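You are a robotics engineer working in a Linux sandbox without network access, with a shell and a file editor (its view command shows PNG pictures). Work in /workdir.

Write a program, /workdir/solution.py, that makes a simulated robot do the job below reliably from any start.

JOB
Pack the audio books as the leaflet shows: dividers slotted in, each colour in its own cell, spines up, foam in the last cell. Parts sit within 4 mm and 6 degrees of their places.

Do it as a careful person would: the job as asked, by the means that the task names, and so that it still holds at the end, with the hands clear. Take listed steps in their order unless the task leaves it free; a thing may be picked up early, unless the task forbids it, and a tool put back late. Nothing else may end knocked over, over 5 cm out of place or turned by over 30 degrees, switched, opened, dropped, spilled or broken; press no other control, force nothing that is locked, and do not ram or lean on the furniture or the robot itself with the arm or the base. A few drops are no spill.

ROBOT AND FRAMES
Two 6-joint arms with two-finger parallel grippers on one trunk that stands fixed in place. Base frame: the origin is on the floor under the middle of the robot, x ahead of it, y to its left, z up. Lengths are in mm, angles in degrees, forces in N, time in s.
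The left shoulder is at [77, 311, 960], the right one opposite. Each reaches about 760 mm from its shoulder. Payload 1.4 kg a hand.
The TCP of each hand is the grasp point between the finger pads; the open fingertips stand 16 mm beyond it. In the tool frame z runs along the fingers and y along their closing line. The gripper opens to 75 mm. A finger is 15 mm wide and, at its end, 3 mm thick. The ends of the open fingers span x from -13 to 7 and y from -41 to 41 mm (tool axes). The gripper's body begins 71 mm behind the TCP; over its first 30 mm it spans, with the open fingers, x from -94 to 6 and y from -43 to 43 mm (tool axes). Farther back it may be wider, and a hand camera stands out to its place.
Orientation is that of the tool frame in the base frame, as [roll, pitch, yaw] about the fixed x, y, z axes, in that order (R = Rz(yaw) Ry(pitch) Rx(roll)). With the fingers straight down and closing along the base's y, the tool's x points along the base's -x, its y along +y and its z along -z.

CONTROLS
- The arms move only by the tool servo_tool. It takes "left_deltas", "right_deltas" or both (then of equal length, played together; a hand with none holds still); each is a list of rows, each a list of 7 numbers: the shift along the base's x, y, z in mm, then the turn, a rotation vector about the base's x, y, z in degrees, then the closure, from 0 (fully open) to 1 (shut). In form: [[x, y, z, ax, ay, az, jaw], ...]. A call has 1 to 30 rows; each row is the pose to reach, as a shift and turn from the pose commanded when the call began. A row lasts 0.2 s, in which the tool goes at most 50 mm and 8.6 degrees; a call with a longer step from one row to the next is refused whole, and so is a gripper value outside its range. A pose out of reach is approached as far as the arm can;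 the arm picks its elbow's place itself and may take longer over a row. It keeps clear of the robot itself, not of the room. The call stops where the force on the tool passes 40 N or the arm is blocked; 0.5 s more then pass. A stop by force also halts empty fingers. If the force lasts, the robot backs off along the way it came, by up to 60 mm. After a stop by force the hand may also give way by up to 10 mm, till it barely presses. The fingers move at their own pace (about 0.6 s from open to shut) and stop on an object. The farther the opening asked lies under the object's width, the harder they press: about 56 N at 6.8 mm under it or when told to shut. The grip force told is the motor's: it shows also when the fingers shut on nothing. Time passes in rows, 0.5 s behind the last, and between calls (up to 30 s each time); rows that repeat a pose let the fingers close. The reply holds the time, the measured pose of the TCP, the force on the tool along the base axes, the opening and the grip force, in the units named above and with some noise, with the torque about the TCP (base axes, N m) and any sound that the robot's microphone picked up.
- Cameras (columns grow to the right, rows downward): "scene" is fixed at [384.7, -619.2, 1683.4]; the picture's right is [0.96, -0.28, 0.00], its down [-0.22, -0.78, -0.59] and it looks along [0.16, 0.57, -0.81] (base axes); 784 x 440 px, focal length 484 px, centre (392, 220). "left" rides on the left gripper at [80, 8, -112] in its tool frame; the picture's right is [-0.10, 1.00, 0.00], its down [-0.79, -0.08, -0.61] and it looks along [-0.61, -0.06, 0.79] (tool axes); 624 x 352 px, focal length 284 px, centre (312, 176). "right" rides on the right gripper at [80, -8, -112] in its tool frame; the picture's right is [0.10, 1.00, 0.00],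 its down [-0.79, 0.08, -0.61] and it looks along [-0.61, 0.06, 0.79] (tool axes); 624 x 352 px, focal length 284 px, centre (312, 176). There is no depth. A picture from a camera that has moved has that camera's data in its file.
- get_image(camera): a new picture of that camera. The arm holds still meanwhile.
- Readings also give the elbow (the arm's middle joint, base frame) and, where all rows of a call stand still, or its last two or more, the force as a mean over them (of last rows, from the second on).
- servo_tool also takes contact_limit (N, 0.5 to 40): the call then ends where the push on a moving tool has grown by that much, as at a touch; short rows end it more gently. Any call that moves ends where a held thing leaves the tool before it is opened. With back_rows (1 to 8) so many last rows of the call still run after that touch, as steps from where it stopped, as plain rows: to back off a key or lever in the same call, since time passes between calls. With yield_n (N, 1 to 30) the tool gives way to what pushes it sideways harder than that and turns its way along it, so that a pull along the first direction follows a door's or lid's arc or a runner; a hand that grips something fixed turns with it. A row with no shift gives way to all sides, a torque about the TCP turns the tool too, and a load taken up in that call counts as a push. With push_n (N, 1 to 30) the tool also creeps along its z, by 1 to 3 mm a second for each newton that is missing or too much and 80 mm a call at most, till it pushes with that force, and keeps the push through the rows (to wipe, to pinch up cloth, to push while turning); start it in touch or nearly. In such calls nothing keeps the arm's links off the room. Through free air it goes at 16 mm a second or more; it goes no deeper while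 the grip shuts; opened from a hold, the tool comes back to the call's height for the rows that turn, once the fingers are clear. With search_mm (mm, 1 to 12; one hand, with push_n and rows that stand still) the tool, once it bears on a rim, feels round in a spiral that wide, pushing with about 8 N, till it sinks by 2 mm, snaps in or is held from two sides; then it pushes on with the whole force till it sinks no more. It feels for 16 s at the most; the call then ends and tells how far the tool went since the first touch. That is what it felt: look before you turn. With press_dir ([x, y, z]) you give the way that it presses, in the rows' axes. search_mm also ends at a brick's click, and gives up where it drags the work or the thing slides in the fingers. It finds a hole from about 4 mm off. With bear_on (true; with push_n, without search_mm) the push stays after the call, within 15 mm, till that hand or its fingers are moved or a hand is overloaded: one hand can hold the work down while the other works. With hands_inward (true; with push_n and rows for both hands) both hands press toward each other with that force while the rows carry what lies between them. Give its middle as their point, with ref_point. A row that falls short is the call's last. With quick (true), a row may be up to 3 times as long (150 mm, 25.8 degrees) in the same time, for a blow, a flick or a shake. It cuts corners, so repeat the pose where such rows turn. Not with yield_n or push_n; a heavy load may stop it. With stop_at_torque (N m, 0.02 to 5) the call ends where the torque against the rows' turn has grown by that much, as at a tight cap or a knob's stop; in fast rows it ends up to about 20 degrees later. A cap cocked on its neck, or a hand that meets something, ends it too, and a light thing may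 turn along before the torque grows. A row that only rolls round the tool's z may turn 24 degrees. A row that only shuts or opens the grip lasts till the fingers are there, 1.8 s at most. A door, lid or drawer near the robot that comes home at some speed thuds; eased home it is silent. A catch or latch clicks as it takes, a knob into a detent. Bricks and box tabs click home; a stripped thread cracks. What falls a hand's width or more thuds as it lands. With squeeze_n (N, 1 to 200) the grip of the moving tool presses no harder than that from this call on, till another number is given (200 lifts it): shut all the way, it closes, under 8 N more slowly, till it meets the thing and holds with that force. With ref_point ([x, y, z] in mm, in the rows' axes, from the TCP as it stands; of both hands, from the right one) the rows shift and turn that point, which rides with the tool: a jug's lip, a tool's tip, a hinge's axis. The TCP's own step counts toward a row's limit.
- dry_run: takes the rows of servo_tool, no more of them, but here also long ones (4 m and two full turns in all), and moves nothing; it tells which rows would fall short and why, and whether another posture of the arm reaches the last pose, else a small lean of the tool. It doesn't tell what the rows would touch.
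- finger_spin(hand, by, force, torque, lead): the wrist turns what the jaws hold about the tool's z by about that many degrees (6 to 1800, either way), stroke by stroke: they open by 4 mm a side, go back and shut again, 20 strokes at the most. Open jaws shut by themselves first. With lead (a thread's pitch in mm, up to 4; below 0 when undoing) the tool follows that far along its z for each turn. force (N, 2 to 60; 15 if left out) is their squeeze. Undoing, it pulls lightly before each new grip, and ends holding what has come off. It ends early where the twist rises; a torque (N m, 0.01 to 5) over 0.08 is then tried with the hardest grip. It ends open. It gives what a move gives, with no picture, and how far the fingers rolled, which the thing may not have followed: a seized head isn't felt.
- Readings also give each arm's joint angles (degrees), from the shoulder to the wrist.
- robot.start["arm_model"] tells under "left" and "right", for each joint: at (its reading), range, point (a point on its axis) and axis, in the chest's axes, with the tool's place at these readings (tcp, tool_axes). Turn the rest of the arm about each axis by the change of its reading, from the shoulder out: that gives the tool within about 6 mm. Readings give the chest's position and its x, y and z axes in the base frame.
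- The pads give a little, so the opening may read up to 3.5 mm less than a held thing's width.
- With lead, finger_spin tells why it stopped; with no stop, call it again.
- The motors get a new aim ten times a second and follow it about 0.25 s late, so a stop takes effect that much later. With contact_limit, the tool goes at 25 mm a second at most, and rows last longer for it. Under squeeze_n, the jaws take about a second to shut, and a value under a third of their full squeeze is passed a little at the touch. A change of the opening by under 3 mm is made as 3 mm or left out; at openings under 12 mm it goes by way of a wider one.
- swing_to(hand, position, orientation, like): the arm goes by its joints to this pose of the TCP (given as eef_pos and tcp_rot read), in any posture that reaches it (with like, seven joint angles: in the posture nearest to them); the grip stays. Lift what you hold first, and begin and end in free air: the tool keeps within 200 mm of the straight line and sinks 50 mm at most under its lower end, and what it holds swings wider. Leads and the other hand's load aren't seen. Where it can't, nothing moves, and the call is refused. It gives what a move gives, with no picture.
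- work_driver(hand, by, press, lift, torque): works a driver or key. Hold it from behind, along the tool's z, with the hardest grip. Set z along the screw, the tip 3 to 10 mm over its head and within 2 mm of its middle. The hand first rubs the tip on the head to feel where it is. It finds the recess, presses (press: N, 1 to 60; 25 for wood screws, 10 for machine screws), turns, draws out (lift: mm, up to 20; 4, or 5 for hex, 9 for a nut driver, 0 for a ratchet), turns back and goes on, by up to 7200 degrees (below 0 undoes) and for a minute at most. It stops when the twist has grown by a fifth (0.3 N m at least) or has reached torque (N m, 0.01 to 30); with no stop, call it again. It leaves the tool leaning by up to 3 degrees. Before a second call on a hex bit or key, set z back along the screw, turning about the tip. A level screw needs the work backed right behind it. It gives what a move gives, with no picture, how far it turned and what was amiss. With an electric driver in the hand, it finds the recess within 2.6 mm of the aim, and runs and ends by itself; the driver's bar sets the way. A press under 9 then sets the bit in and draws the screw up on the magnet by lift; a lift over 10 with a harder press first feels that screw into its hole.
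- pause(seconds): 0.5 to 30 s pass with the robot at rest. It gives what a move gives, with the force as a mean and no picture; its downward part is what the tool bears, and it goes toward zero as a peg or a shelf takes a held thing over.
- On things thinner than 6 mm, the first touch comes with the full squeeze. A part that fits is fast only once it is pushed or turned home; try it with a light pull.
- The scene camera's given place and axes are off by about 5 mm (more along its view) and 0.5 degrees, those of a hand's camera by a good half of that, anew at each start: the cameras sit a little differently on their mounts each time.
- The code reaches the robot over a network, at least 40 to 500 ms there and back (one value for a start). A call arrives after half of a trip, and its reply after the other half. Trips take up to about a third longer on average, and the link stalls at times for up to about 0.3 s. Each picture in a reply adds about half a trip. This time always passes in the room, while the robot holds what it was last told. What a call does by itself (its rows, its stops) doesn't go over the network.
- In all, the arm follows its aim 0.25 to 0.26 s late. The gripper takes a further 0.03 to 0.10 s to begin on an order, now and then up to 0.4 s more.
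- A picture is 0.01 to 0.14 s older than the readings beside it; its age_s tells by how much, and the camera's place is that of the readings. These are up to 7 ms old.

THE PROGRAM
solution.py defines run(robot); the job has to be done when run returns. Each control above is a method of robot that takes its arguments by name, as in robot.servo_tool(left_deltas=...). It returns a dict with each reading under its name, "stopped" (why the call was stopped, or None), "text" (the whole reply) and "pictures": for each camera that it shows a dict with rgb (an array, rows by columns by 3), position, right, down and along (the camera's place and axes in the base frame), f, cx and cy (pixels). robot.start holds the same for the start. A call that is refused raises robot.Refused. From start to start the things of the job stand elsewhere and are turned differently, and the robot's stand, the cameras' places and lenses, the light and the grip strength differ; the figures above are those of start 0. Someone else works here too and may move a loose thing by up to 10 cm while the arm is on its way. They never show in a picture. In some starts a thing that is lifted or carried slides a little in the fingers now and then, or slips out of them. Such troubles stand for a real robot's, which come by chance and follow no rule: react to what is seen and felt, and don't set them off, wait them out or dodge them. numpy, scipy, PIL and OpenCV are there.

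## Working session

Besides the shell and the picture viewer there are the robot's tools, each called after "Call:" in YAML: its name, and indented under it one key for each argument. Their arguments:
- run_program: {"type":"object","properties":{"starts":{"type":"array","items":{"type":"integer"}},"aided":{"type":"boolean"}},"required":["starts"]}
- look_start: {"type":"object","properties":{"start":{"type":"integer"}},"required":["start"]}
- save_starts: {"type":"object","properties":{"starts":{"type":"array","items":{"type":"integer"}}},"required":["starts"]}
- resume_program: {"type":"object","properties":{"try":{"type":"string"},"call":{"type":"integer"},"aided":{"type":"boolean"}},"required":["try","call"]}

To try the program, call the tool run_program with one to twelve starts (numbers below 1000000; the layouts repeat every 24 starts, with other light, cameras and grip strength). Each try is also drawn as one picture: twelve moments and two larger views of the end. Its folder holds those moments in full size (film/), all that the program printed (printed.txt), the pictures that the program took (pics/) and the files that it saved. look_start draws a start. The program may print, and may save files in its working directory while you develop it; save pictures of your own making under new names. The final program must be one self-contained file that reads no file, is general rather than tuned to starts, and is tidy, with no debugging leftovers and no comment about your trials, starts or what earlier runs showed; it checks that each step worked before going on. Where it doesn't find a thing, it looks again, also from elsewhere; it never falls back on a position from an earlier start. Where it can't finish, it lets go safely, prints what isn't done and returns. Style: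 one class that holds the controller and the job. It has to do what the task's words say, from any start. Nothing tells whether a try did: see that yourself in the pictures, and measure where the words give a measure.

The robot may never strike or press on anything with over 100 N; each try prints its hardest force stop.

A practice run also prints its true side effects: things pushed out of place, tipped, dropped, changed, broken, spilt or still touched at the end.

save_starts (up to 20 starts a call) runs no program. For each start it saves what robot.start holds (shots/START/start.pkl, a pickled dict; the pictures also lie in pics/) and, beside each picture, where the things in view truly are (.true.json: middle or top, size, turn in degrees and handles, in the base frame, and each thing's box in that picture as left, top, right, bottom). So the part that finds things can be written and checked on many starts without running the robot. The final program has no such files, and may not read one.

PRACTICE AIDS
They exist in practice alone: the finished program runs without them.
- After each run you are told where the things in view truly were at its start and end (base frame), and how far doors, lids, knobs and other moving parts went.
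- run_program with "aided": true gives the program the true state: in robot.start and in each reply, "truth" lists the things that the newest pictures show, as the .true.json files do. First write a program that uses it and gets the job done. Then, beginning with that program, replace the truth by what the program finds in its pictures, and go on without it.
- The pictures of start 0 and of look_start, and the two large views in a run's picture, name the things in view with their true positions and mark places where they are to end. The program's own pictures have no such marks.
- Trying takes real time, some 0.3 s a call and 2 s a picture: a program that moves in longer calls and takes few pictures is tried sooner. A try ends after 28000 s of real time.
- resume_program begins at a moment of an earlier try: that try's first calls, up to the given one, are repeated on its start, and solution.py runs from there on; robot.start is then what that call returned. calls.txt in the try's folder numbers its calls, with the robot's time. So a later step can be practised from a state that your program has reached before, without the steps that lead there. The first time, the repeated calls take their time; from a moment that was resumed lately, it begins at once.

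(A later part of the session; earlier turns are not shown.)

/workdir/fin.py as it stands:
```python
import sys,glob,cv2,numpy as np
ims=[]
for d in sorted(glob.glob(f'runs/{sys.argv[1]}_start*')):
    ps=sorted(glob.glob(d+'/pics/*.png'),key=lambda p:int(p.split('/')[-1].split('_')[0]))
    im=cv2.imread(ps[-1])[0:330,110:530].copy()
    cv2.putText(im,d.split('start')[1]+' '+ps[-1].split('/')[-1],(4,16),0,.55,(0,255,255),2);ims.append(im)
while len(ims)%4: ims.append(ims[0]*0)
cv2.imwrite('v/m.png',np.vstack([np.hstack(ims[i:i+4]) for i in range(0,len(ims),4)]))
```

View /workdir/v/m.png

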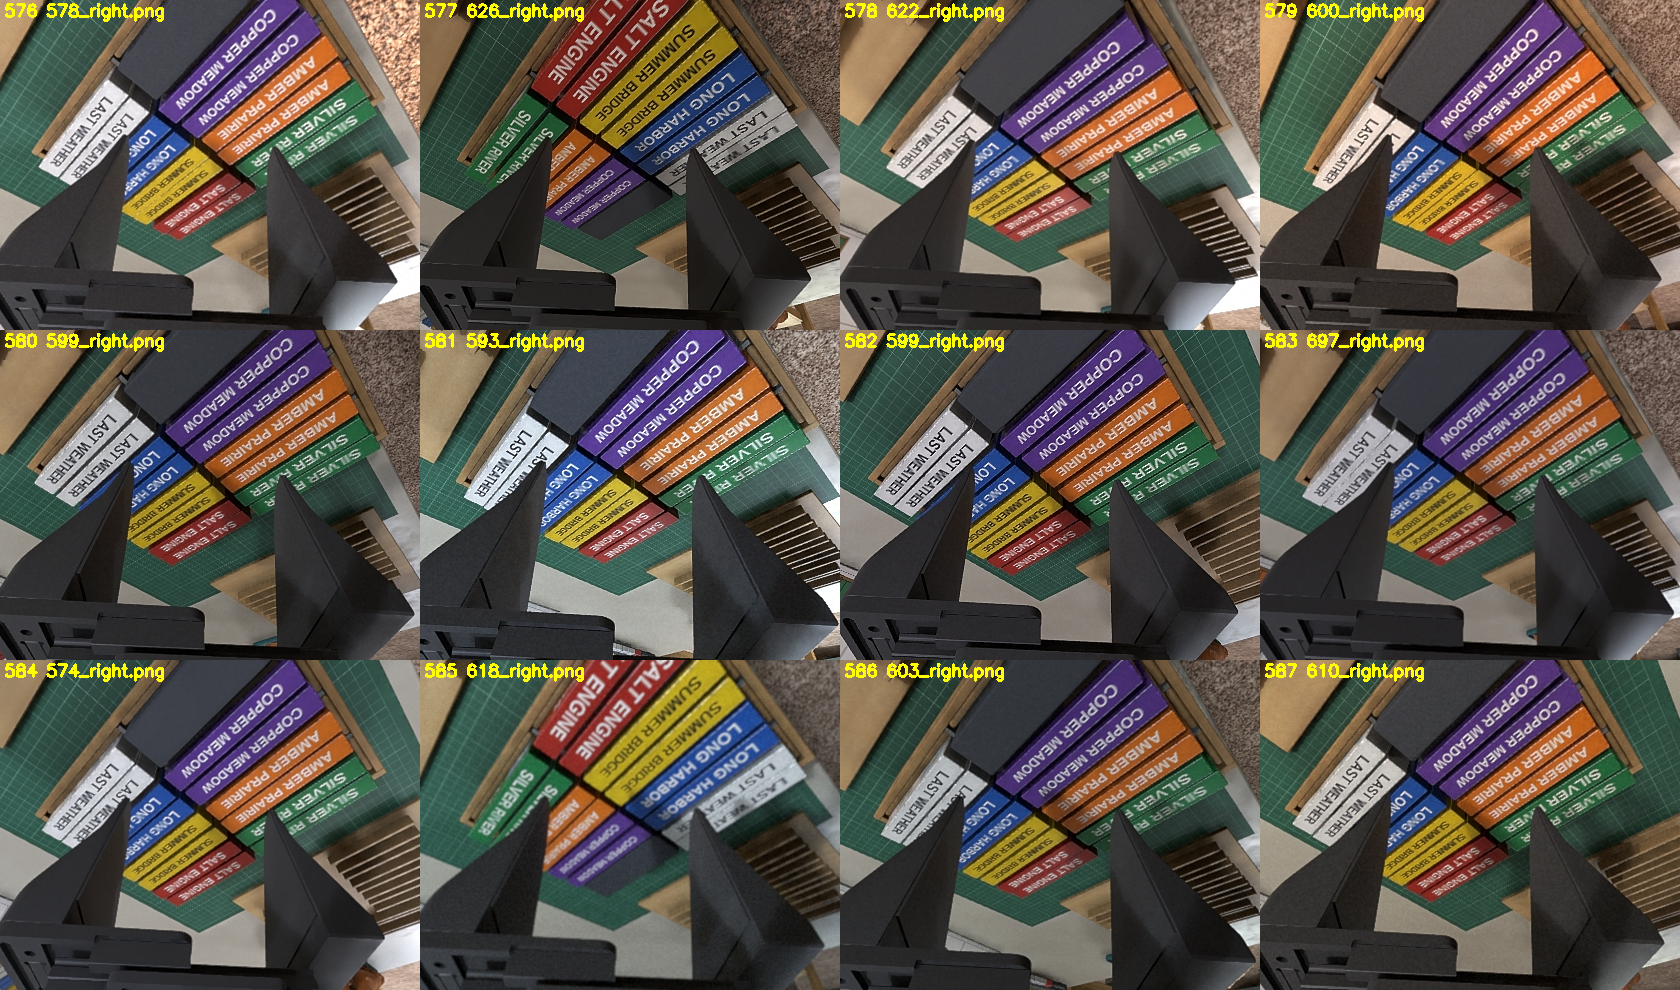

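Call:
run_program:
  starts: [588,589,590,591,592,593,594,595,596,597,598,599]

```text
start 588: the program ran to its end; ended at 1024 s after 545 calls; force stops 0; side effects: none; picture: runs/059_start588/film.png
truly, at the start (base frame, mm): cassette box middle [582.0, 74.0, 768.0], turned -94.0 degrees; comb divider middle [395.0, 442.0, 770.0], turned 0.0 degrees; cross divider middle [395.0, 482.0, 770.0], turned 0.0 degrees; cross divider middle [395.0, -282.0, 770.0], turned 0.0 degrees; cross divider middle [395.0, -322.0, 770.0], turned 0.0 degrees; boxed cassette middle [329.0, -155.0, 781.0], turned -90.0 degrees; boxed cassette middle [461.0, 395.0, 781.0], turned -90.0 degrees; boxed cassette middle [461.0, -235.0, 781.0], turned -90.0 degrees; boxed cassette middle [461.0, 355.0, 781.0], turned -90.0 degrees; boxed cassette middle [329.0, -195.0, 781.0], turned -90.0 degrees; boxed cassette middle [329.0, 395.0, 781.0], turned -90.0 degrees; boxed cassette middle [329.0, -235.0, 781.0], turned -90.0 degrees; boxed cassette middle [461.0, 315.0, 781.0], turned -90.0 degrees; boxed cassette middle [329.0, 355.0, 781.0], turned -90.0 degrees; boxed cassette middle [461.0, -155.0, 781.0], turned -90.0 degrees; boxed cassette middle [329.0, -115.0, 781.0], turned -90.0 degrees
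truly, at the end (base frame, mm): cassette box middle [410.0, 23.0, 768.0], turned -88.0 degrees; comb divider middle [411.0, 23.0, 773.0], turned -89.0 degrees; cross divider middle [411.0, -18.0, 773.0], turned 2.0 degrees; boxed cassette middle [467.0, 92.0, 784.0], turned -89.0 degrees; boxed cassette middle [468.0, 75.0, 784.0], turned -89.0 degrees; boxed cassette middle [468.0, 52.0, 784.0], turned -88.0 degrees; boxed cassette middle [469.0, 35.0, 784.0], turned -88.0 degrees; boxed cassette middle [470.0, 14.0, 784.0], turned -88.0 degrees; boxed cassette middle [470.0, -6.0, 784.0], turned -88.0 degrees; boxed cassette middle [471.0, -27.0, 784.0], turned -88.0 degrees; boxed cassette middle [471.0, -46.0, 784.0], turned -88.0 degrees; boxed cassette middle [353.0, 73.0, 784.0], turned -89.0 degrees; boxed cassette middle [351.0, 91.0, 784.0], turned -89.0 degrees; boxed cassette middle [352.0, 31.0, 784.0], turned -88.0 degrees; boxed cassette middle [351.0, 52.0, 784.0], turned -88.0 degrees; boxed cassette middle [355.0, -9.0, 784.0], turned -88.0 degrees
Trying again: the red cassette caught on the rim
The box is packed.

start 589: the program ran to its end; ended at 1297 s after 615 calls; force stops 0; side effects: none; picture: runs/059_start589/film.png
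truly, at the start (base frame, mm): cassette box middle [621.0, 90.0, 768.0], turned 93.0 degrees; comb divider middle [495.0, 442.0, 770.0], turned 0.0 degrees; cross divider middle [495.0, 482.0, 770.0], turned 0.0 degrees; cross divider middle [495.0, -282.0, 770.0], turned 0.0 degrees; cross divider middle [495.0, -322.0, 770.0], turned 0.0 degrees; boxed cassette middle [429.0, -155.0, 781.0], turned -90.0 degrees; boxed cassette middle [561.0, 395.0, 781.0], turned -90.0 degrees; boxed cassette middle [561.0, -235.0, 781.0], turned -90.0 degrees; boxed cassette middle [561.0, 355.0, 781.0], turned -90.0 degrees; boxed cassette middle [429.0, -195.0, 781.0], turned -90.0 degrees; boxed cassette middle [429.0, 395.0, 781.0], turned -90.0 degrees; boxed cassette middle [429.0, -235.0, 781.0], turned -90.0 degrees; boxed cassette middle [561.0, 315.0, 781.0], turned -90.0 degrees; boxed cassette middle [429.0, 355.0, 781.0], turned -90.0 degrees; boxed cassette middle [561.0, -155.0, 781.0], turned -90.0 degrees; boxed cassette middle [429.0, -115.0, 781.0], turned -90.0 degrees
truly, at the end (base frame, mm): cassette box middle [446.0, 22.0, 768.0], turned 91.0 degrees; comb divider middle [445.0, 23.0, 773.0], turned -89.0 degrees; boxed cassette middle [388.0, -48.0, 784.0], turned -89.0 degrees; boxed cassette middle [388.0, -29.0, 784.0], turned -90.0 degrees; boxed cassette middle [387.0, -7.0, 784.0], turned -89.0 degrees; boxed cassette middle [387.0, 12.0, 784.0], turned -90.0 degrees; boxed cassette middle [386.0, 33.0, 784.0], turned -89.0 degrees; boxed cassette middle [387.0, 52.0, 784.0], turned -90.0 degrees; boxed cassette middle [386.0, 75.0, 784.0], turned -89.0 degrees; boxed cassette middle [386.0, 93.0, 784.0], turned -89.0 degrees; boxed cassette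 middle [503.0, -28.0, 784.0], turned -90.0 degrees; boxed cassette middle [504.0, -48.0, 784.0], turned -89.0 degrees; boxed cassette middle [503.0, 13.0, 784.0], turned 91.0 degrees; boxed cassette middle [503.0, -7.0, 784.0], turned -89.0 degrees; boxed cassette middle [502.0, 55.0, 784.0], turned -89.0 degrees; boxed cassette middle [502.0, 35.0, 784.0], turned -90.0 degrees
Trying again: the box isn't where it was
Trying again: the orange cassette slipped out of the fingers
Trying again: the orange cassette slipped out of the fingers
The box is packed.

start 590: the program ran to its end; ended at 1144 s after 559 calls; force stops 0; side effects: none; picture: runs/059_start590/film.png
truly, at the start (base frame, mm): cassette box middle [618.0, 28.0, 768.0], turned 28.0 degrees; comb divider middle [445.0, 392.0, 770.0], turned 0.0 degrees; cross divider middle [445.0, 432.0, 770.0], turned 0.0 degrees; cross divider middle [445.0, -332.0, 770.0], turned 0.0 degrees; cross divider middle [445.0, -372.0, 770.0], turned 0.0 degrees; boxed cassette middle [379.0, -205.0, 781.0], turned -90.0 degrees; boxed cassette middle [511.0, 345.0, 781.0], turned -90.0 degrees; boxed cassette middle [511.0, -285.0, 781.0], turned -90.0 degrees; boxed cassette middle [511.0, 305.0, 781.0], turned -90.0 degrees; boxed cassette middle [379.0, -245.0, 781.0], turned -90.0 degrees; boxed cassette middle [379.0, 345.0, 781.0], turned -90.0 degrees; boxed cassette middle [379.0, -285.0, 781.0], turned -90.0 degrees; boxed cassette middle [511.0, 265.0, 781.0], turned -90.0 degrees; boxed cassette middle [379.0, 305.0, 781.0], turned -90.0 degrees; boxed cassette middle [511.0, -205.0, 781.0], turned -90.0 degrees; boxed cassette middle [379.0, -165.0, 781.0], turned -90.0 degrees
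truly, at the end (base frame, mm): cassette box middle [419.0, 0.0, 768.0], turned 89.0 degrees; comb divider middle [418.0, 1.0, 773.0], turned -91.0 degrees; boxed cassette middle [360.0, -69.0, 784.0], turned -91.0 degrees; boxed cassette middle [360.0, -51.0, 784.0], turned -91.0 degrees; boxed cassette middle [360.0, -29.0, 784.0], turned -91.0 degrees; boxed cassette middle [360.0, -10.0, 784.0], turned -91.0 degrees; boxed cassette middle [361.0, 12.0, 784.0], turned -91.0 degrees; boxed cassette middle [360.0, 32.0, 784.0], turned -91.0 degrees; boxed cassette middle [361.0, 53.0, 784.0], turned -91.0 degrees; boxed cassette middle [361.0, 72.0, 784.0], turned -91.0 degrees; boxed cassette middle [474.0, -51.0, 784.0], turned -91.0 degrees; boxed cassette middle [476.0, -71.0, 784.0], turned -91.0 degrees; boxed cassette middle [478.0, -10.0, 784.0], turned -91.0 degrees; boxed cassette middle [475.0, -30.0, 784.0], turned -91.0 degrees; boxed cassette middle [478.0, 31.0, 784.0], turned -91.0 degrees; boxed cassette middle [477.0, 11.0, 784.0], turned -91.0 degrees
Trying again: the green cassette caught on the rim
The box is packed.

start 591: the program ran to its end; ended at 1246 s after 585 calls; force stops 0; side effects: none; picture: runs/059_start591/film.png
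truly, at the start (base frame, mm): cassette box middle [619.0, 56.0, 768.0], turned -81.0 degrees; comb divider middle [495.0, 442.0, 770.0], turned 0.0 degrees; cross divider middle [495.0, 482.0, 770.0], turned 0.0 degrees; cross divider middle [495.0, -282.0, 770.0], turned 0.0 degrees; cross divider middle [495.0, -322.0, 770.0], turned 0.0 degrees; boxed cassette middle [429.0, -155.0, 781.0], turned -90.0 degrees; boxed cassette middle [561.0, 395.0, 781.0], turned -90.0 degrees; boxed cassette middle [561.0, -235.0, 781.0], turned -90.0 degrees; boxed cassette middle [561.0, 355.0, 781.0], turned -90.0 degrees; boxed cassette middle [429.0, -195.0, 781.0], turned -90.0 degrees; boxed cassette middle [429.0, 395.0, 781.0], turned -90.0 degrees; boxed cassette middle [429.0, -235.0, 781.0], turned -90.0 degrees; boxed cassette middle [561.0, 315.0, 781.0], turned -90.0 degrees; boxed cassette middle [429.0, 355.0, 781.0], turned -90.0 degrees; boxed cassette middle [561.0, -155.0, 781.0], turned -90.0 degrees; boxed cassette middle [429.0, -115.0, 781.0], turned -90.0 degrees
truly, at the end (base frame, mm): cassette box middle [460.0, 23.0, 768.0], turned -89.0 degrees; comb divider middle [461.0, 23.0, 773.0], turned -89.0 degrees; cross divider middle [461.0, 23.0, 773.0], turned 1.0 degrees; cross divider middle [461.0, -18.0, 773.0], turned 1.0 degrees; boxed cassette middle [517.0, 94.0, 784.0], turned -89.0 degrees; boxed cassette middle [518.0, 76.0, 784.0], turned -89.0 degrees; boxed cassette middle [519.0, 54.0, 784.0], turned -89.0 degrees; boxed cassette middle [518.0, 34.0, 784.0], turned -89.0 degrees; boxed cassette middle [517.0, 13.0, 784.0], turned -89.0 degrees; boxed cassette middle [520.0, -6.0, 784.0], turned -89.0 degrees; boxed cassette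 middle [519.0, -27.0, 784.0], turned -89.0 degrees; boxed cassette middle [520.0, -47.0, 784.0], turned -89.0 degrees; boxed cassette middle [404.0, 73.0, 784.0], turned -89.0 degrees; boxed cassette middle [401.0, 92.0, 784.0], turned -89.0 degrees; boxed cassette middle [402.0, 32.0, 784.0], turned -89.0 degrees; boxed cassette middle [402.0, 52.0, 784.0], turned -90.0 degrees
Trying again: the white cassette slipped out of the fingers
Trying again: the foam isn't where it was
The box is packed.

start 592: the program ran to its end; ended at 1081 s after 569 calls; force stops 0; side effects: none; picture: runs/059_start592/film.png
truly, at the start (base frame, mm): cassette box middle [616.0, 43.0, 768.0], turned -87.0 degrees; comb divider middle [495.0, 442.0, 770.0], turned 0.0 degrees; cross divider middle [495.0, 482.0, 770.0], turned 0.0 degrees; cross divider middle [495.0, -282.0, 770.0], turned 0.0 degrees; cross divider middle [495.0, -322.0, 770.0], turned 0.0 degrees; boxed cassette middle [429.0, -155.0, 781.0], turned -90.0 degrees; boxed cassette middle [561.0, 395.0, 781.0], turned -90.0 degrees; boxed cassette middle [561.0, -235.0, 781.0], turned -90.0 degrees; boxed cassette middle [561.0, 355.0, 781.0], turned -90.0 degrees; boxed cassette middle [429.0, -195.0, 781.0], turned -90.0 degrees; boxed cassette middle [429.0, 395.0, 781.0], turned -90.0 degrees; boxed cassette middle [429.0, -235.0, 781.0], turned -90.0 degrees; boxed cassette middle [561.0, 315.0, 781.0], turned -90.0 degrees; boxed cassette middle [429.0, 355.0, 781.0], turned -90.0 degrees; boxed cassette middle [561.0, -155.0, 781.0], turned -90.0 degrees; boxed cassette middle [429.0, -115.0, 781.0], turned -90.0 degrees
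truly, at the end (base frame, mm): cassette box middle [457.0, 20.0, 768.0], turned -89.0 degrees; comb divider middle [459.0, 20.0, 773.0], turned -89.0 degrees; cross divider middle [458.0, 20.0, 773.0], turned 1.0 degrees; cross divider middle [459.0, -21.0, 773.0], turned 1.0 degrees; boxed cassette middle [514.0, 92.0, 784.0], turned -89.0 degrees; boxed cassette middle [515.0, 73.0, 784.0], turned -89.0 degrees; boxed cassette middle [515.0, 49.0, 784.0], turned -89.0 degrees; boxed cassette middle [516.0, 32.0, 784.0], turned -89.0 degrees; boxed cassette middle [515.0, 10.0, 784.0], turned -89.0 degrees; boxed cassette middle [517.0, -9.0, 784.0], turned -89.0 degrees; boxed cassette middle [517.0, -32.0, 784.0], turned -89.0 degrees; boxed cassette middle [518.0, -49.0, 784.0], turned -89.0 degrees; boxed cassette middle [399.0, 70.0, 784.0], turned -89.0 degrees; boxed cassette middle [399.0, 89.0, 784.0], turned -89.0 degrees; boxed cassette middle [399.0, 29.0, 784.0], turned -89.0 degrees; boxed cassette middle [399.0, 49.0, 784.0], turned -89.0 degrees
Trying again: the cross divider isn't where it was
The box is packed.

start 593: the program ran to its end; ended at 1043 s after 543 calls; force stops 0; side effects: none; picture: runs/059_start593/film.png
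truly, at the start (base frame, mm): cassette box middle [630.0, 28.0, 768.0], turned 167.0 degrees; comb divider middle [495.0, 392.0, 770.0], turned 0.0 degrees; cross divider middle [495.0, 432.0, 770.0], turned 0.0 degrees; cross divider middle [495.0, -332.0, 770.0], turned 0.0 degrees; cross divider middle [495.0, -372.0, 770.0], turned 0.0 degrees; boxed cassette middle [429.0, -205.0, 781.0], turned -90.0 degrees; boxed cassette middle [561.0, 345.0, 781.0], turned -90.0 degrees; boxed cassette middle [561.0, -285.0, 781.0], turned -90.0 degrees; boxed cassette middle [561.0, 305.0, 781.0], turned -90.0 degrees; boxed cassette middle [429.0, -245.0, 781.0], turned -90.0 degrees; boxed cassette middle [429.0, 345.0, 781.0], turned -90.0 degrees; boxed cassette middle [429.0, -285.0, 781.0], turned -90.0 degrees; boxed cassette middle [561.0, 265.0, 781.0], turned -90.0 degrees; boxed cassette middle [429.0, 305.0, 781.0], turned -90.0 degrees; boxed cassette middle [561.0, -205.0, 781.0], turned -90.0 degrees; boxed cassette middle [429.0, -165.0, 781.0], turned -90.0 degrees
truly, at the end (base frame, mm): cassette box middle [442.0, -4.0, 768.0], turned 89.0 degrees; comb divider middle [441.0, -3.0, 773.0], turned -91.0 degrees; cross divider middle [442.0, -3.0, 773.0], turned -1.0 degrees; boxed cassette middle [384.0, -74.0, 784.0], turned -91.0 degrees; boxed cassette middle [383.0, -54.0, 784.0], turned -90.0 degrees; boxed cassette middle [383.0, -33.0, 784.0], turned -91.0 degrees; boxed cassette middle [383.0, -14.0, 784.0], turned -91.0 degrees; boxed cassette middle [384.0, 8.0, 784.0], turned -91.0 degrees; boxed cassette middle [383.0, 29.0, 784.0], turned -91.0 degrees; boxed cassette middle [384.0, 49.0, 784.0], turned -91.0 degrees; boxed cassette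 middle [384.0, 68.0, 784.0], turned -91.0 degrees; boxed cassette middle [500.0, -55.0, 784.0], turned -91.0 degrees; boxed cassette middle [498.0, -75.0, 784.0], turned -91.0 degrees; boxed cassette middle [499.0, -14.0, 784.0], turned -91.0 degrees; boxed cassette middle [497.0, -33.0, 784.0], turned -91.0 degrees; boxed cassette middle [501.0, 27.0, 784.0], turned -91.0 degrees
The box is packed.

start 594: the program ran to its end; ended at 1052 s after 552 calls; force stops 0; side effects: none; picture: runs/059_start594/film.png
truly, at the start (base frame, mm): cassette box middle [599.0, 6.0, 768.0], turned -100.0 degrees; comb divider middle [445.0, 392.0, 770.0], turned 0.0 degrees; cross divider middle [445.0, 432.0, 770.0], turned 0.0 degrees; cross divider middle [445.0, -332.0, 770.0], turned 0.0 degrees; cross divider middle [445.0, -372.0, 770.0], turned 0.0 degrees; boxed cassette middle [379.0, -205.0, 781.0], turned -90.0 degrees; boxed cassette middle [511.0, 345.0, 781.0], turned -90.0 degrees; boxed cassette middle [511.0, -285.0, 781.0], turned -90.0 degrees; boxed cassette middle [511.0, 305.0, 781.0], turned -90.0 degrees; boxed cassette middle [379.0, -245.0, 781.0], turned -90.0 degrees; boxed cassette middle [379.0, 345.0, 781.0], turned -90.0 degrees; boxed cassette middle [379.0, -285.0, 781.0], turned -90.0 degrees; boxed cassette middle [511.0, 265.0, 781.0], turned -90.0 degrees; boxed cassette middle [379.0, 305.0, 781.0], turned -90.0 degrees; boxed cassette middle [511.0, -205.0, 781.0], turned -90.0 degrees; boxed cassette middle [379.0, -165.0, 781.0], turned -90.0 degrees
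truly, at the end (base frame, mm): cassette box middle [416.0, -2.0, 768.0], turned -91.0 degrees; comb divider middle [417.0, -2.0, 773.0], turned -90.0 degrees; cross divider middle [416.0, -3.0, 773.0], turned 0.0 degrees; cross divider middle [416.0, -44.0, 773.0], turned -1.0 degrees; boxed cassette middle [475.0, 67.0, 784.0], turned -90.0 degrees; boxed cassette middle [475.0, 49.0, 784.0], turned -90.0 degrees; boxed cassette middle [476.0, 27.0, 784.0], turned -90.0 degrees; boxed cassette middle [473.0, 7.0, 784.0], turned -90.0 degrees; boxed cassette middle [475.0, -14.0, 784.0], turned -91.0 degrees; boxed cassette middle [475.0, -34.0, 784.0], turned -90.0 degrees; boxed cassette middle [474.0, -56.0, 784.0], turned -91.0 degrees; boxed cassette middle [474.0, -74.0, 784.0], turned -91.0 degrees; boxed cassette middle [361.0, 49.0, 784.0], turned -91.0 degrees; boxed cassette middle [362.0, 68.0, 784.0], turned -90.0 degrees; boxed cassette middle [361.0, 7.0, 784.0], turned -91.0 degrees; boxed cassette middle [361.0, 26.0, 784.0], turned -91.0 degrees
Trying again: the blue cassette has slid between the fingers
The box is packed.

start 595: the program ran to its end; ended at 1011 s after 547 calls; force stops 0; side effects: none; picture: runs/059_start595/film.png
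truly, at the start (base frame, mm): cassette box middle [598.0, 53.0, 768.0], turned 79.0 degrees; comb divider middle [445.0, 442.0, 770.0], turned 0.0 degrees; cross divider middle [445.0, 482.0, 770.0], turned 0.0 degrees; cross divider middle [445.0, -282.0, 770.0], turned 0.0 degrees; cross divider middle [445.0, -322.0, 770.0], turned 0.0 degrees; boxed cassette middle [379.0, -155.0, 781.0], turned -90.0 degrees; boxed cassette middle [511.0, 395.0, 781.0], turned -90.0 degrees; boxed cassette middle [511.0, -235.0, 781.0], turned -90.0 degrees; boxed cassette middle [511.0, 355.0, 781.0], turned -90.0 degrees; boxed cassette middle [379.0, -195.0, 781.0], turned -90.0 degrees; boxed cassette middle [379.0, 395.0, 781.0], turned -90.0 degrees; boxed cassette middle [379.0, -235.0, 781.0], turned -90.0 degrees; boxed cassette middle [511.0, 315.0, 781.0], turned -90.0 degrees; boxed cassette middle [379.0, 355.0, 781.0], turned -90.0 degrees; boxed cassette middle [511.0, -155.0, 781.0], turned -90.0 degrees; boxed cassette middle [379.0, -115.0, 781.0], turned -90.0 degrees
truly, at the end (base frame, mm): cassette box middle [417.0, 21.0, 768.0], turned 91.0 degrees; comb divider middle [416.0, 22.0, 773.0], turned -89.0 degrees; cross divider middle [417.0, 21.0, 773.0], turned 1.0 degrees; boxed cassette middle [359.0, -51.0, 784.0], turned -89.0 degrees; boxed cassette middle [360.0, -31.0, 784.0], turned -89.0 degrees; boxed cassette middle [359.0, -9.0, 784.0], turned -89.0 degrees; boxed cassette middle [358.0, 10.0, 784.0], turned -89.0 degrees; boxed cassette middle [358.0, 32.0, 784.0], turned -89.0 degrees; boxed cassette middle [357.0, 51.0, 784.0], turned -89.0 degrees; boxed cassette middle [357.0, 72.0, 784.0], turned -89.0 degrees; boxed cassette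 middle [357.0, 91.0, 784.0], turned -89.0 degrees; boxed cassette middle [474.0, -28.0, 784.0], turned -89.0 degrees; boxed cassette middle [477.0, -48.0, 784.0], turned -89.0 degrees; boxed cassette middle [475.0, 13.0, 784.0], turned -89.0 degrees; boxed cassette middle [475.0, -8.0, 784.0], turned -89.0 degrees; boxed cassette middle [473.0, 54.0, 784.0], turned -89.0 degrees
The box is packed.

start 596: the program ran to its end; ended at 1417 s after 601 calls; force stops 0; side effects: none; picture: runs/059_start596/film.png
truly, at the start (base frame, mm): cassette box middle [611.0, 52.0, 768.0], turned -90.0 degrees; comb divider middle [495.0, 442.0, 770.0], turned 0.0 degrees; cross divider middle [495.0, 482.0, 770.0], turned 0.0 degrees; cross divider middle [495.0, -282.0, 770.0], turned 0.0 degrees; cross divider middle [495.0, -322.0, 770.0], turned 0.0 degrees; boxed cassette middle [429.0, -155.0, 781.0], turned -90.0 degrees; boxed cassette middle [561.0, 395.0, 781.0], turned -90.0 degrees; boxed cassette middle [561.0, -235.0, 781.0], turned -90.0 degrees; boxed cassette middle [561.0, 355.0, 781.0], turned -90.0 degrees; boxed cassette middle [429.0, -195.0, 781.0], turned -90.0 degrees; boxed cassette middle [429.0, 395.0, 781.0], turned -90.0 degrees; boxed cassette middle [429.0, -235.0, 781.0], turned -90.0 degrees; boxed cassette middle [561.0, 315.0, 781.0], turned -90.0 degrees; boxed cassette middle [429.0, 355.0, 781.0], turned -90.0 degrees; boxed cassette middle [561.0, -155.0, 781.0], turned -90.0 degrees; boxed cassette middle [429.0, -115.0, 781.0], turned -90.0 degrees
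truly, at the end (base frame, mm): cassette box middle [450.0, 20.0, 768.0], turned -90.0 degrees; comb divider middle [451.0, 21.0, 773.0], turned -89.0 degrees; cross divider middle [450.0, 62.0, 773.0], turned 0.0 degrees; cross divider middle [452.0, 20.0, 773.0], turned 0.0 degrees; cross divider middle [451.0, -21.0, 773.0], turned 0.0 degrees; boxed cassette middle [507.0, 91.0, 784.0], turned -90.0 degrees; boxed cassette middle [510.0, 74.0, 784.0], turned -90.0 degrees; boxed cassette middle [510.0, 50.0, 784.0], turned -90.0 degrees; boxed cassette middle [509.0, 30.0, 784.0], turned -90.0 degrees; boxed cassette middle [508.0, 9.0, 784.0], turned -90.0 degrees; boxed cassette middle [510.0, -11.0, 784.0], turned -90.0 degrees; boxed cassette middle [507.0, -31.0, 784.0], turned -90.0 degrees; boxed cassette middle [508.0, -50.0, 784.0], turned -90.0 degrees; boxed cassette middle [394.0, 72.0, 784.0], turned -90.0 degrees; boxed cassette middle [392.0, 91.0, 784.0], turned -90.0 degrees; boxed cassette middle [392.0, 31.0, 784.0], turned -90.0 degrees
Trying again: the purple cassette slipped out of the fingers
Trying again: the far end of the foam doesn't go in
The box is packed.

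start 597: the program ran to its end; ended at 1179 s after 574 calls; force stops 0; side effects: none; picture: runs/059_start597/film.png
truly, at the start (base frame, mm): cassette box middle [608.0, 68.0, 768.0], turned -168.0 degrees; comb divider middle [495.0, 442.0, 770.0], turned 0.0 degrees; cross divider middle [495.0, 482.0, 770.0], turned 0.0 degrees; cross divider middle [495.0, -282.0, 770.0], turned 0.0 degrees; cross divider middle [495.0, -322.0, 770.0], turned 0.0 degrees; boxed cassette middle [429.0, -155.0, 781.0], turned -90.0 degrees; boxed cassette middle [561.0, 395.0, 781.0], turned -90.0 degrees; boxed cassette middle [561.0, -235.0, 781.0], turned -90.0 degrees; boxed cassette middle [561.0, 355.0, 781.0], turned -90.0 degrees; boxed cassette middle [429.0, -195.0, 781.0], turned -90.0 degrees; boxed cassette middle [429.0, 395.0, 781.0], turned -90.0 degrees; boxed cassette middle [429.0, -235.0, 781.0], turned -90.0 degrees; boxed cassette middle [561.0, 315.0, 781.0], turned -90.0 degrees; boxed cassette middle [429.0, 355.0, 781.0], turned -90.0 degrees; boxed cassette middle [561.0, -155.0, 781.0], turned -90.0 degrees; boxed cassette middle [429.0, -115.0, 781.0], turned -90.0 degrees
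truly, at the end (base frame, mm): cassette box middle [451.0, 19.0, 768.0], turned -90.0 degrees; comb divider middle [453.0, 20.0, 773.0], turned -90.0 degrees; cross divider middle [451.0, 19.0, 773.0], turned 0.0 degrees; cross divider middle [452.0, -22.0, 773.0], turned 0.0 degrees; boxed cassette middle [509.0, 89.0, 784.0], turned -90.0 degrees; boxed cassette middle [511.0, 70.0, 784.0], turned -90.0 degrees; boxed cassette middle [509.0, 49.0, 784.0], turned -90.0 degrees; boxed cassette middle [510.0, 30.0, 784.0], turned -90.0 degrees; boxed cassette middle [511.0, 8.0, 784.0], turned -90.0 degrees; boxed cassette middle [510.0, -12.0, 784.0], turned -90.0 degrees; boxed cassette middle [510.0, -33.0, 784.0], turned -90.0 degrees; boxed cassette middle [509.0, -52.0, 784.0], turned -90.0 degrees; boxed cassette middle [396.0, 71.0, 784.0], turned -91.0 degrees; boxed cassette middle [394.0, 90.0, 784.0], turned -90.0 degrees; boxed cassette middle [394.0, 29.0, 784.0], turned -90.0 degrees; boxed cassette middle [393.0, 49.0, 784.0], turned -90.0 degrees
The box is packed.

start 598: the program ran to its end; ended at 1152 s after 573 calls; force stops 0; side effects: none; picture: runs/059_start598/film.png
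truly, at the start (base frame, mm): cassette box middle [601.0, 18.0, 768.0], turned -109.0 degrees; comb divider middle [495.0, 392.0, 770.0], turned 0.0 degrees; cross divider middle [495.0, 432.0, 770.0], turned 0.0 degrees; cross divider middle [495.0, -332.0, 770.0], turned 0.0 degrees; cross divider middle [495.0, -372.0, 770.0], turned 0.0 degrees; boxed cassette middle [429.0, -205.0, 781.0], turned -90.0 degrees; boxed cassette middle [561.0, 345.0, 781.0], turned -90.0 degrees; boxed cassette middle [561.0, -285.0, 781.0], turned -90.0 degrees; boxed cassette middle [561.0, 305.0, 781.0], turned -90.0 degrees; boxed cassette middle [429.0, -245.0, 781.0], turned -90.0 degrees; boxed cassette middle [429.0, 345.0, 781.0], turned -90.0 degrees; boxed cassette middle [429.0, -285.0, 781.0], turned -90.0 degrees; boxed cassette middle [561.0, 265.0, 781.0], turned -90.0 degrees; boxed cassette middle [429.0, 305.0, 781.0], turned -90.0 degrees; boxed cassette middle [561.0, -205.0, 781.0], turned -90.0 degrees; boxed cassette middle [429.0, -165.0, 781.0], turned -90.0 degrees
truly, at the end (base frame, mm): cassette box middle [453.0, 3.0, 768.0], turned -90.0 degrees; comb divider middle [454.0, 2.0, 773.0], turned -90.0 degrees; cross divider middle [453.0, 2.0, 773.0], turned 0.0 degrees; cross divider middle [454.0, -39.0, 773.0], turned 0.0 degrees; boxed cassette middle [511.0, 72.0, 784.0], turned -90.0 degrees; boxed cassette middle [511.0, 54.0, 784.0], turned -90.0 degrees; boxed cassette middle [512.0, 33.0, 784.0], turned -90.0 degrees; boxed cassette middle [512.0, 13.0, 784.0], turned -90.0 degrees; boxed cassette middle [511.0, -9.0, 784.0], turned -90.0 degrees; boxed cassette middle [511.0, -28.0, 784.0], turned -90.0 degrees; boxed cassette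 middle [511.0, -49.0, 784.0], turned -90.0 degrees; boxed cassette middle [512.0, -68.0, 784.0], turned -90.0 degrees; boxed cassette middle [397.0, 54.0, 784.0], turned -90.0 degrees; boxed cassette middle [395.0, 74.0, 784.0], turned -90.0 degrees; boxed cassette middle [395.0, 13.0, 784.0], turned -90.0 degrees; boxed cassette middle [396.0, 33.0, 784.0], turned -90.0 degrees
The box is packed.

start 599: the program ran to its end; ended at 1108 s after 572 calls; force stops 0; side effects: none; picture: runs/059_start599/film.png
truly, at the start (base frame, mm): cassette box middle [671.0, 73.0, 768.0], turned -77.0 degrees; comb divider middle [495.0, 442.0, 770.0], turned 0.0 degrees; cross divider middle [495.0, 482.0, 770.0], turned 0.0 degrees; cross divider middle [495.0, -282.0, 770.0], turned 0.0 degrees; cross divider middle [495.0, -322.0, 770.0], turned 0.0 degrees; boxed cassette middle [429.0, -155.0, 781.0], turned -90.0 degrees; boxed cassette middle [561.0, 395.0, 781.0], turned -90.0 degrees; boxed cassette middle [561.0, -235.0, 781.0], turned -90.0 degrees; boxed cassette middle [561.0, 355.0, 781.0], turned -90.0 degrees; boxed cassette middle [429.0, -195.0, 781.0], turned -90.0 degrees; boxed cassette middle [429.0, 395.0, 781.0], turned -90.0 degrees; boxed cassette middle [429.0, -235.0, 781.0], turned -90.0 degrees; boxed cassette middle [561.0, 315.0, 781.0], turned -90.0 degrees; boxed cassette middle [429.0, 355.0, 781.0], turned -90.0 degrees; boxed cassette middle [561.0, -155.0, 781.0], turned -90.0 degrees; boxed cassette middle [429.0, -115.0, 781.0], turned -90.0 degrees
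truly, at the end (base frame, mm): cassette box middle [448.0, 21.0, 768.0], turned -89.0 degrees; comb divider middle [449.0, 21.0, 773.0], turned -90.0 degrees; cross divider middle [449.0, 20.0, 773.0], turned 1.0 degrees; cross divider middle [448.0, -20.0, 773.0], turned 1.0 degrees; boxed cassette middle [507.0, 91.0, 784.0], turned -90.0 degrees; boxed cassette middle [506.0, 74.0, 784.0], turned -90.0 degrees; boxed cassette middle [506.0, 51.0, 784.0], turned -89.0 degrees; boxed cassette middle [507.0, 33.0, 784.0], turned -90.0 degrees; boxed cassette middle [507.0, 11.0, 784.0], turned -89.0 degrees; boxed cassette middle [507.0, -9.0, 784.0], turned -90.0 degrees; boxed cassette middle [507.0, -30.0, 784.0], turned -90.0 degrees; boxed cassette middle [507.0, -49.0, 784.0], turned -90.0 degrees; boxed cassette middle [392.0, 72.0, 784.0], turned -91.0 degrees; boxed cassette middle [392.0, 90.0, 784.0], turned -90.0 degrees; boxed cassette middle [390.0, 31.0, 784.0], turned -91.0 degrees; boxed cassette middle [389.0, 50.0, 784.0], turned -90.0 degrees
The box is packed.
```

```bash
cd /workdir && python3 fin.py 059; md5sum solution.py runs/059_start599/solution.py runs/058_start576/solution.py; cat runs/05[89]_start*/printed.txt | sed -E 's/(red|yellow|blue|white|green|orange|purple) cassette/cassette/' | sort | uniq -c | sort -rn; ls runs/059_start589/pics | tail -3
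```

```text
0d4d68793171cb91b4f2048c84b5dee1  solution.py
0d4d68793171cb91b4f2048c84b5dee1  runs/059_start599/solution.py
0d4d68793171cb91b4f2048c84b5dee1  runs/058_start576/solution.py
     24 The box is packed.
      7 Trying again: the cassette slipped out of the fingers
      3 Trying again: the far end of the foam doesn't go in
      3 Trying again: the cassette caught on the rim
      2 Trying again: the far end of the cross divider doesn't go in
      2 Trying again: the far end of the cassette doesn't go in
      2 Trying again: the cross divider isn't where it was
      2 Trying again: the box isn't where it was
      1 Trying again: the foam isn't where it was
      1 Trying again: the cassette has slid between the fingers
667_left.png
670_right.json
670_right.png
```

View /workdir/v/m.png

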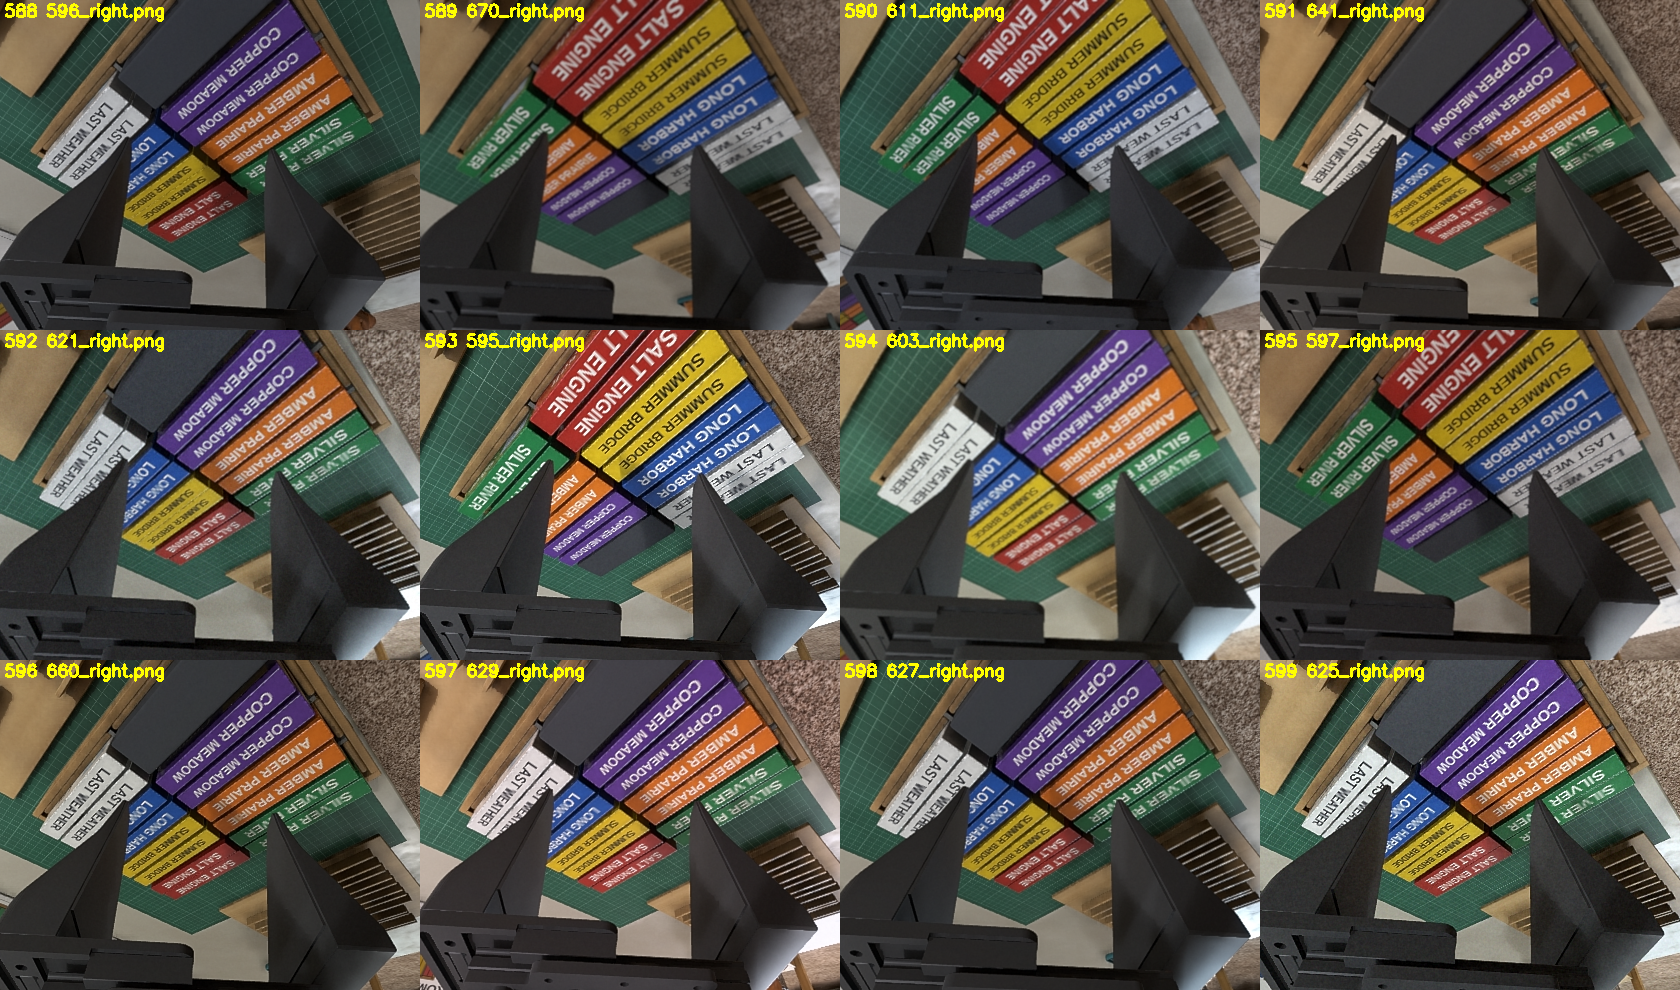

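```bash
cd /workdir && python3 - <<'E'
import cv2,numpy as np
a=cv2.imread('runs/059_start589/pics/667_left.png');b=cv2.imread('runs/059_start589/pics/670_right.png')
cv2.imwrite('v/m.png',np.hstack([cv2.resize(i[0:280,130:500],None,fx=2,fy=2,interpolation=cv2.INTER_CUBIC) for i in (a,b)]))
E
```

```text
(no output)
```

View /workdir/v/m.png

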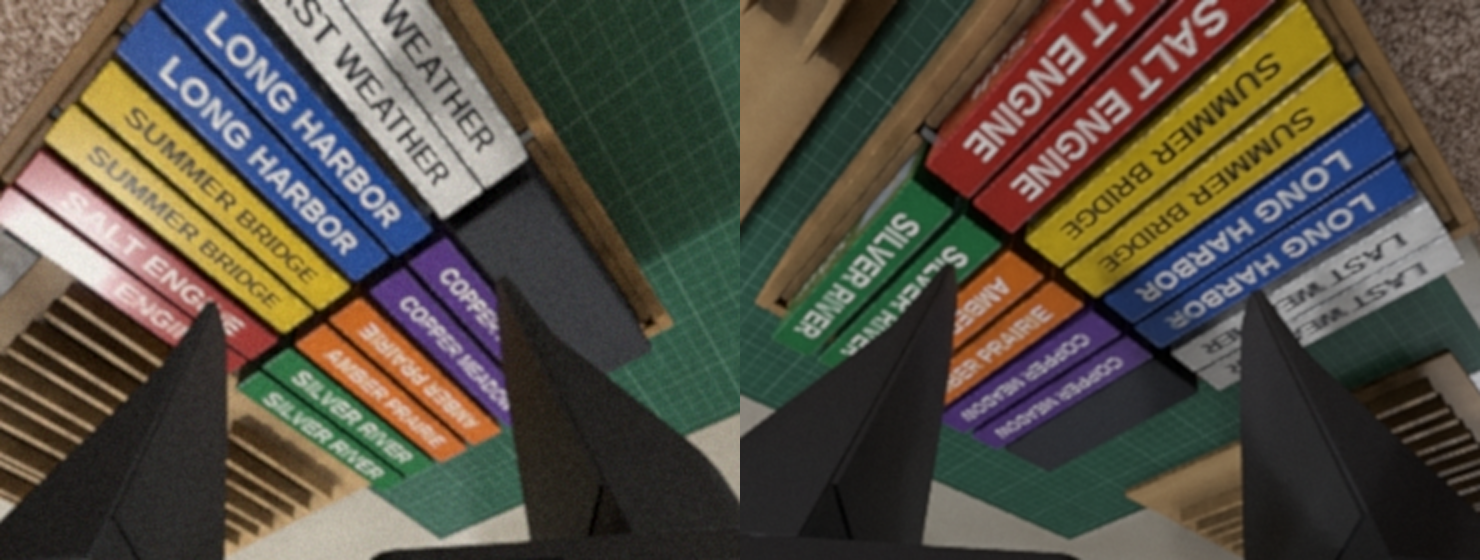

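```bash
cd /workdir && md5sum solution.py final_v11.py && wc -l solution.py && python3 -c "import ast;ast.parse(open('solution.py').read());print('parses')" && grep -nE "open\(|pickle|imread|imwrite|np\.load|truth" solution.py | head
```

```text
0d4d68793171cb91b4f2048c84b5dee1  solution.py
0d4d68793171cb91b4f2048c84b5dee1  final_v11.py
2276 solution.py
parses
```

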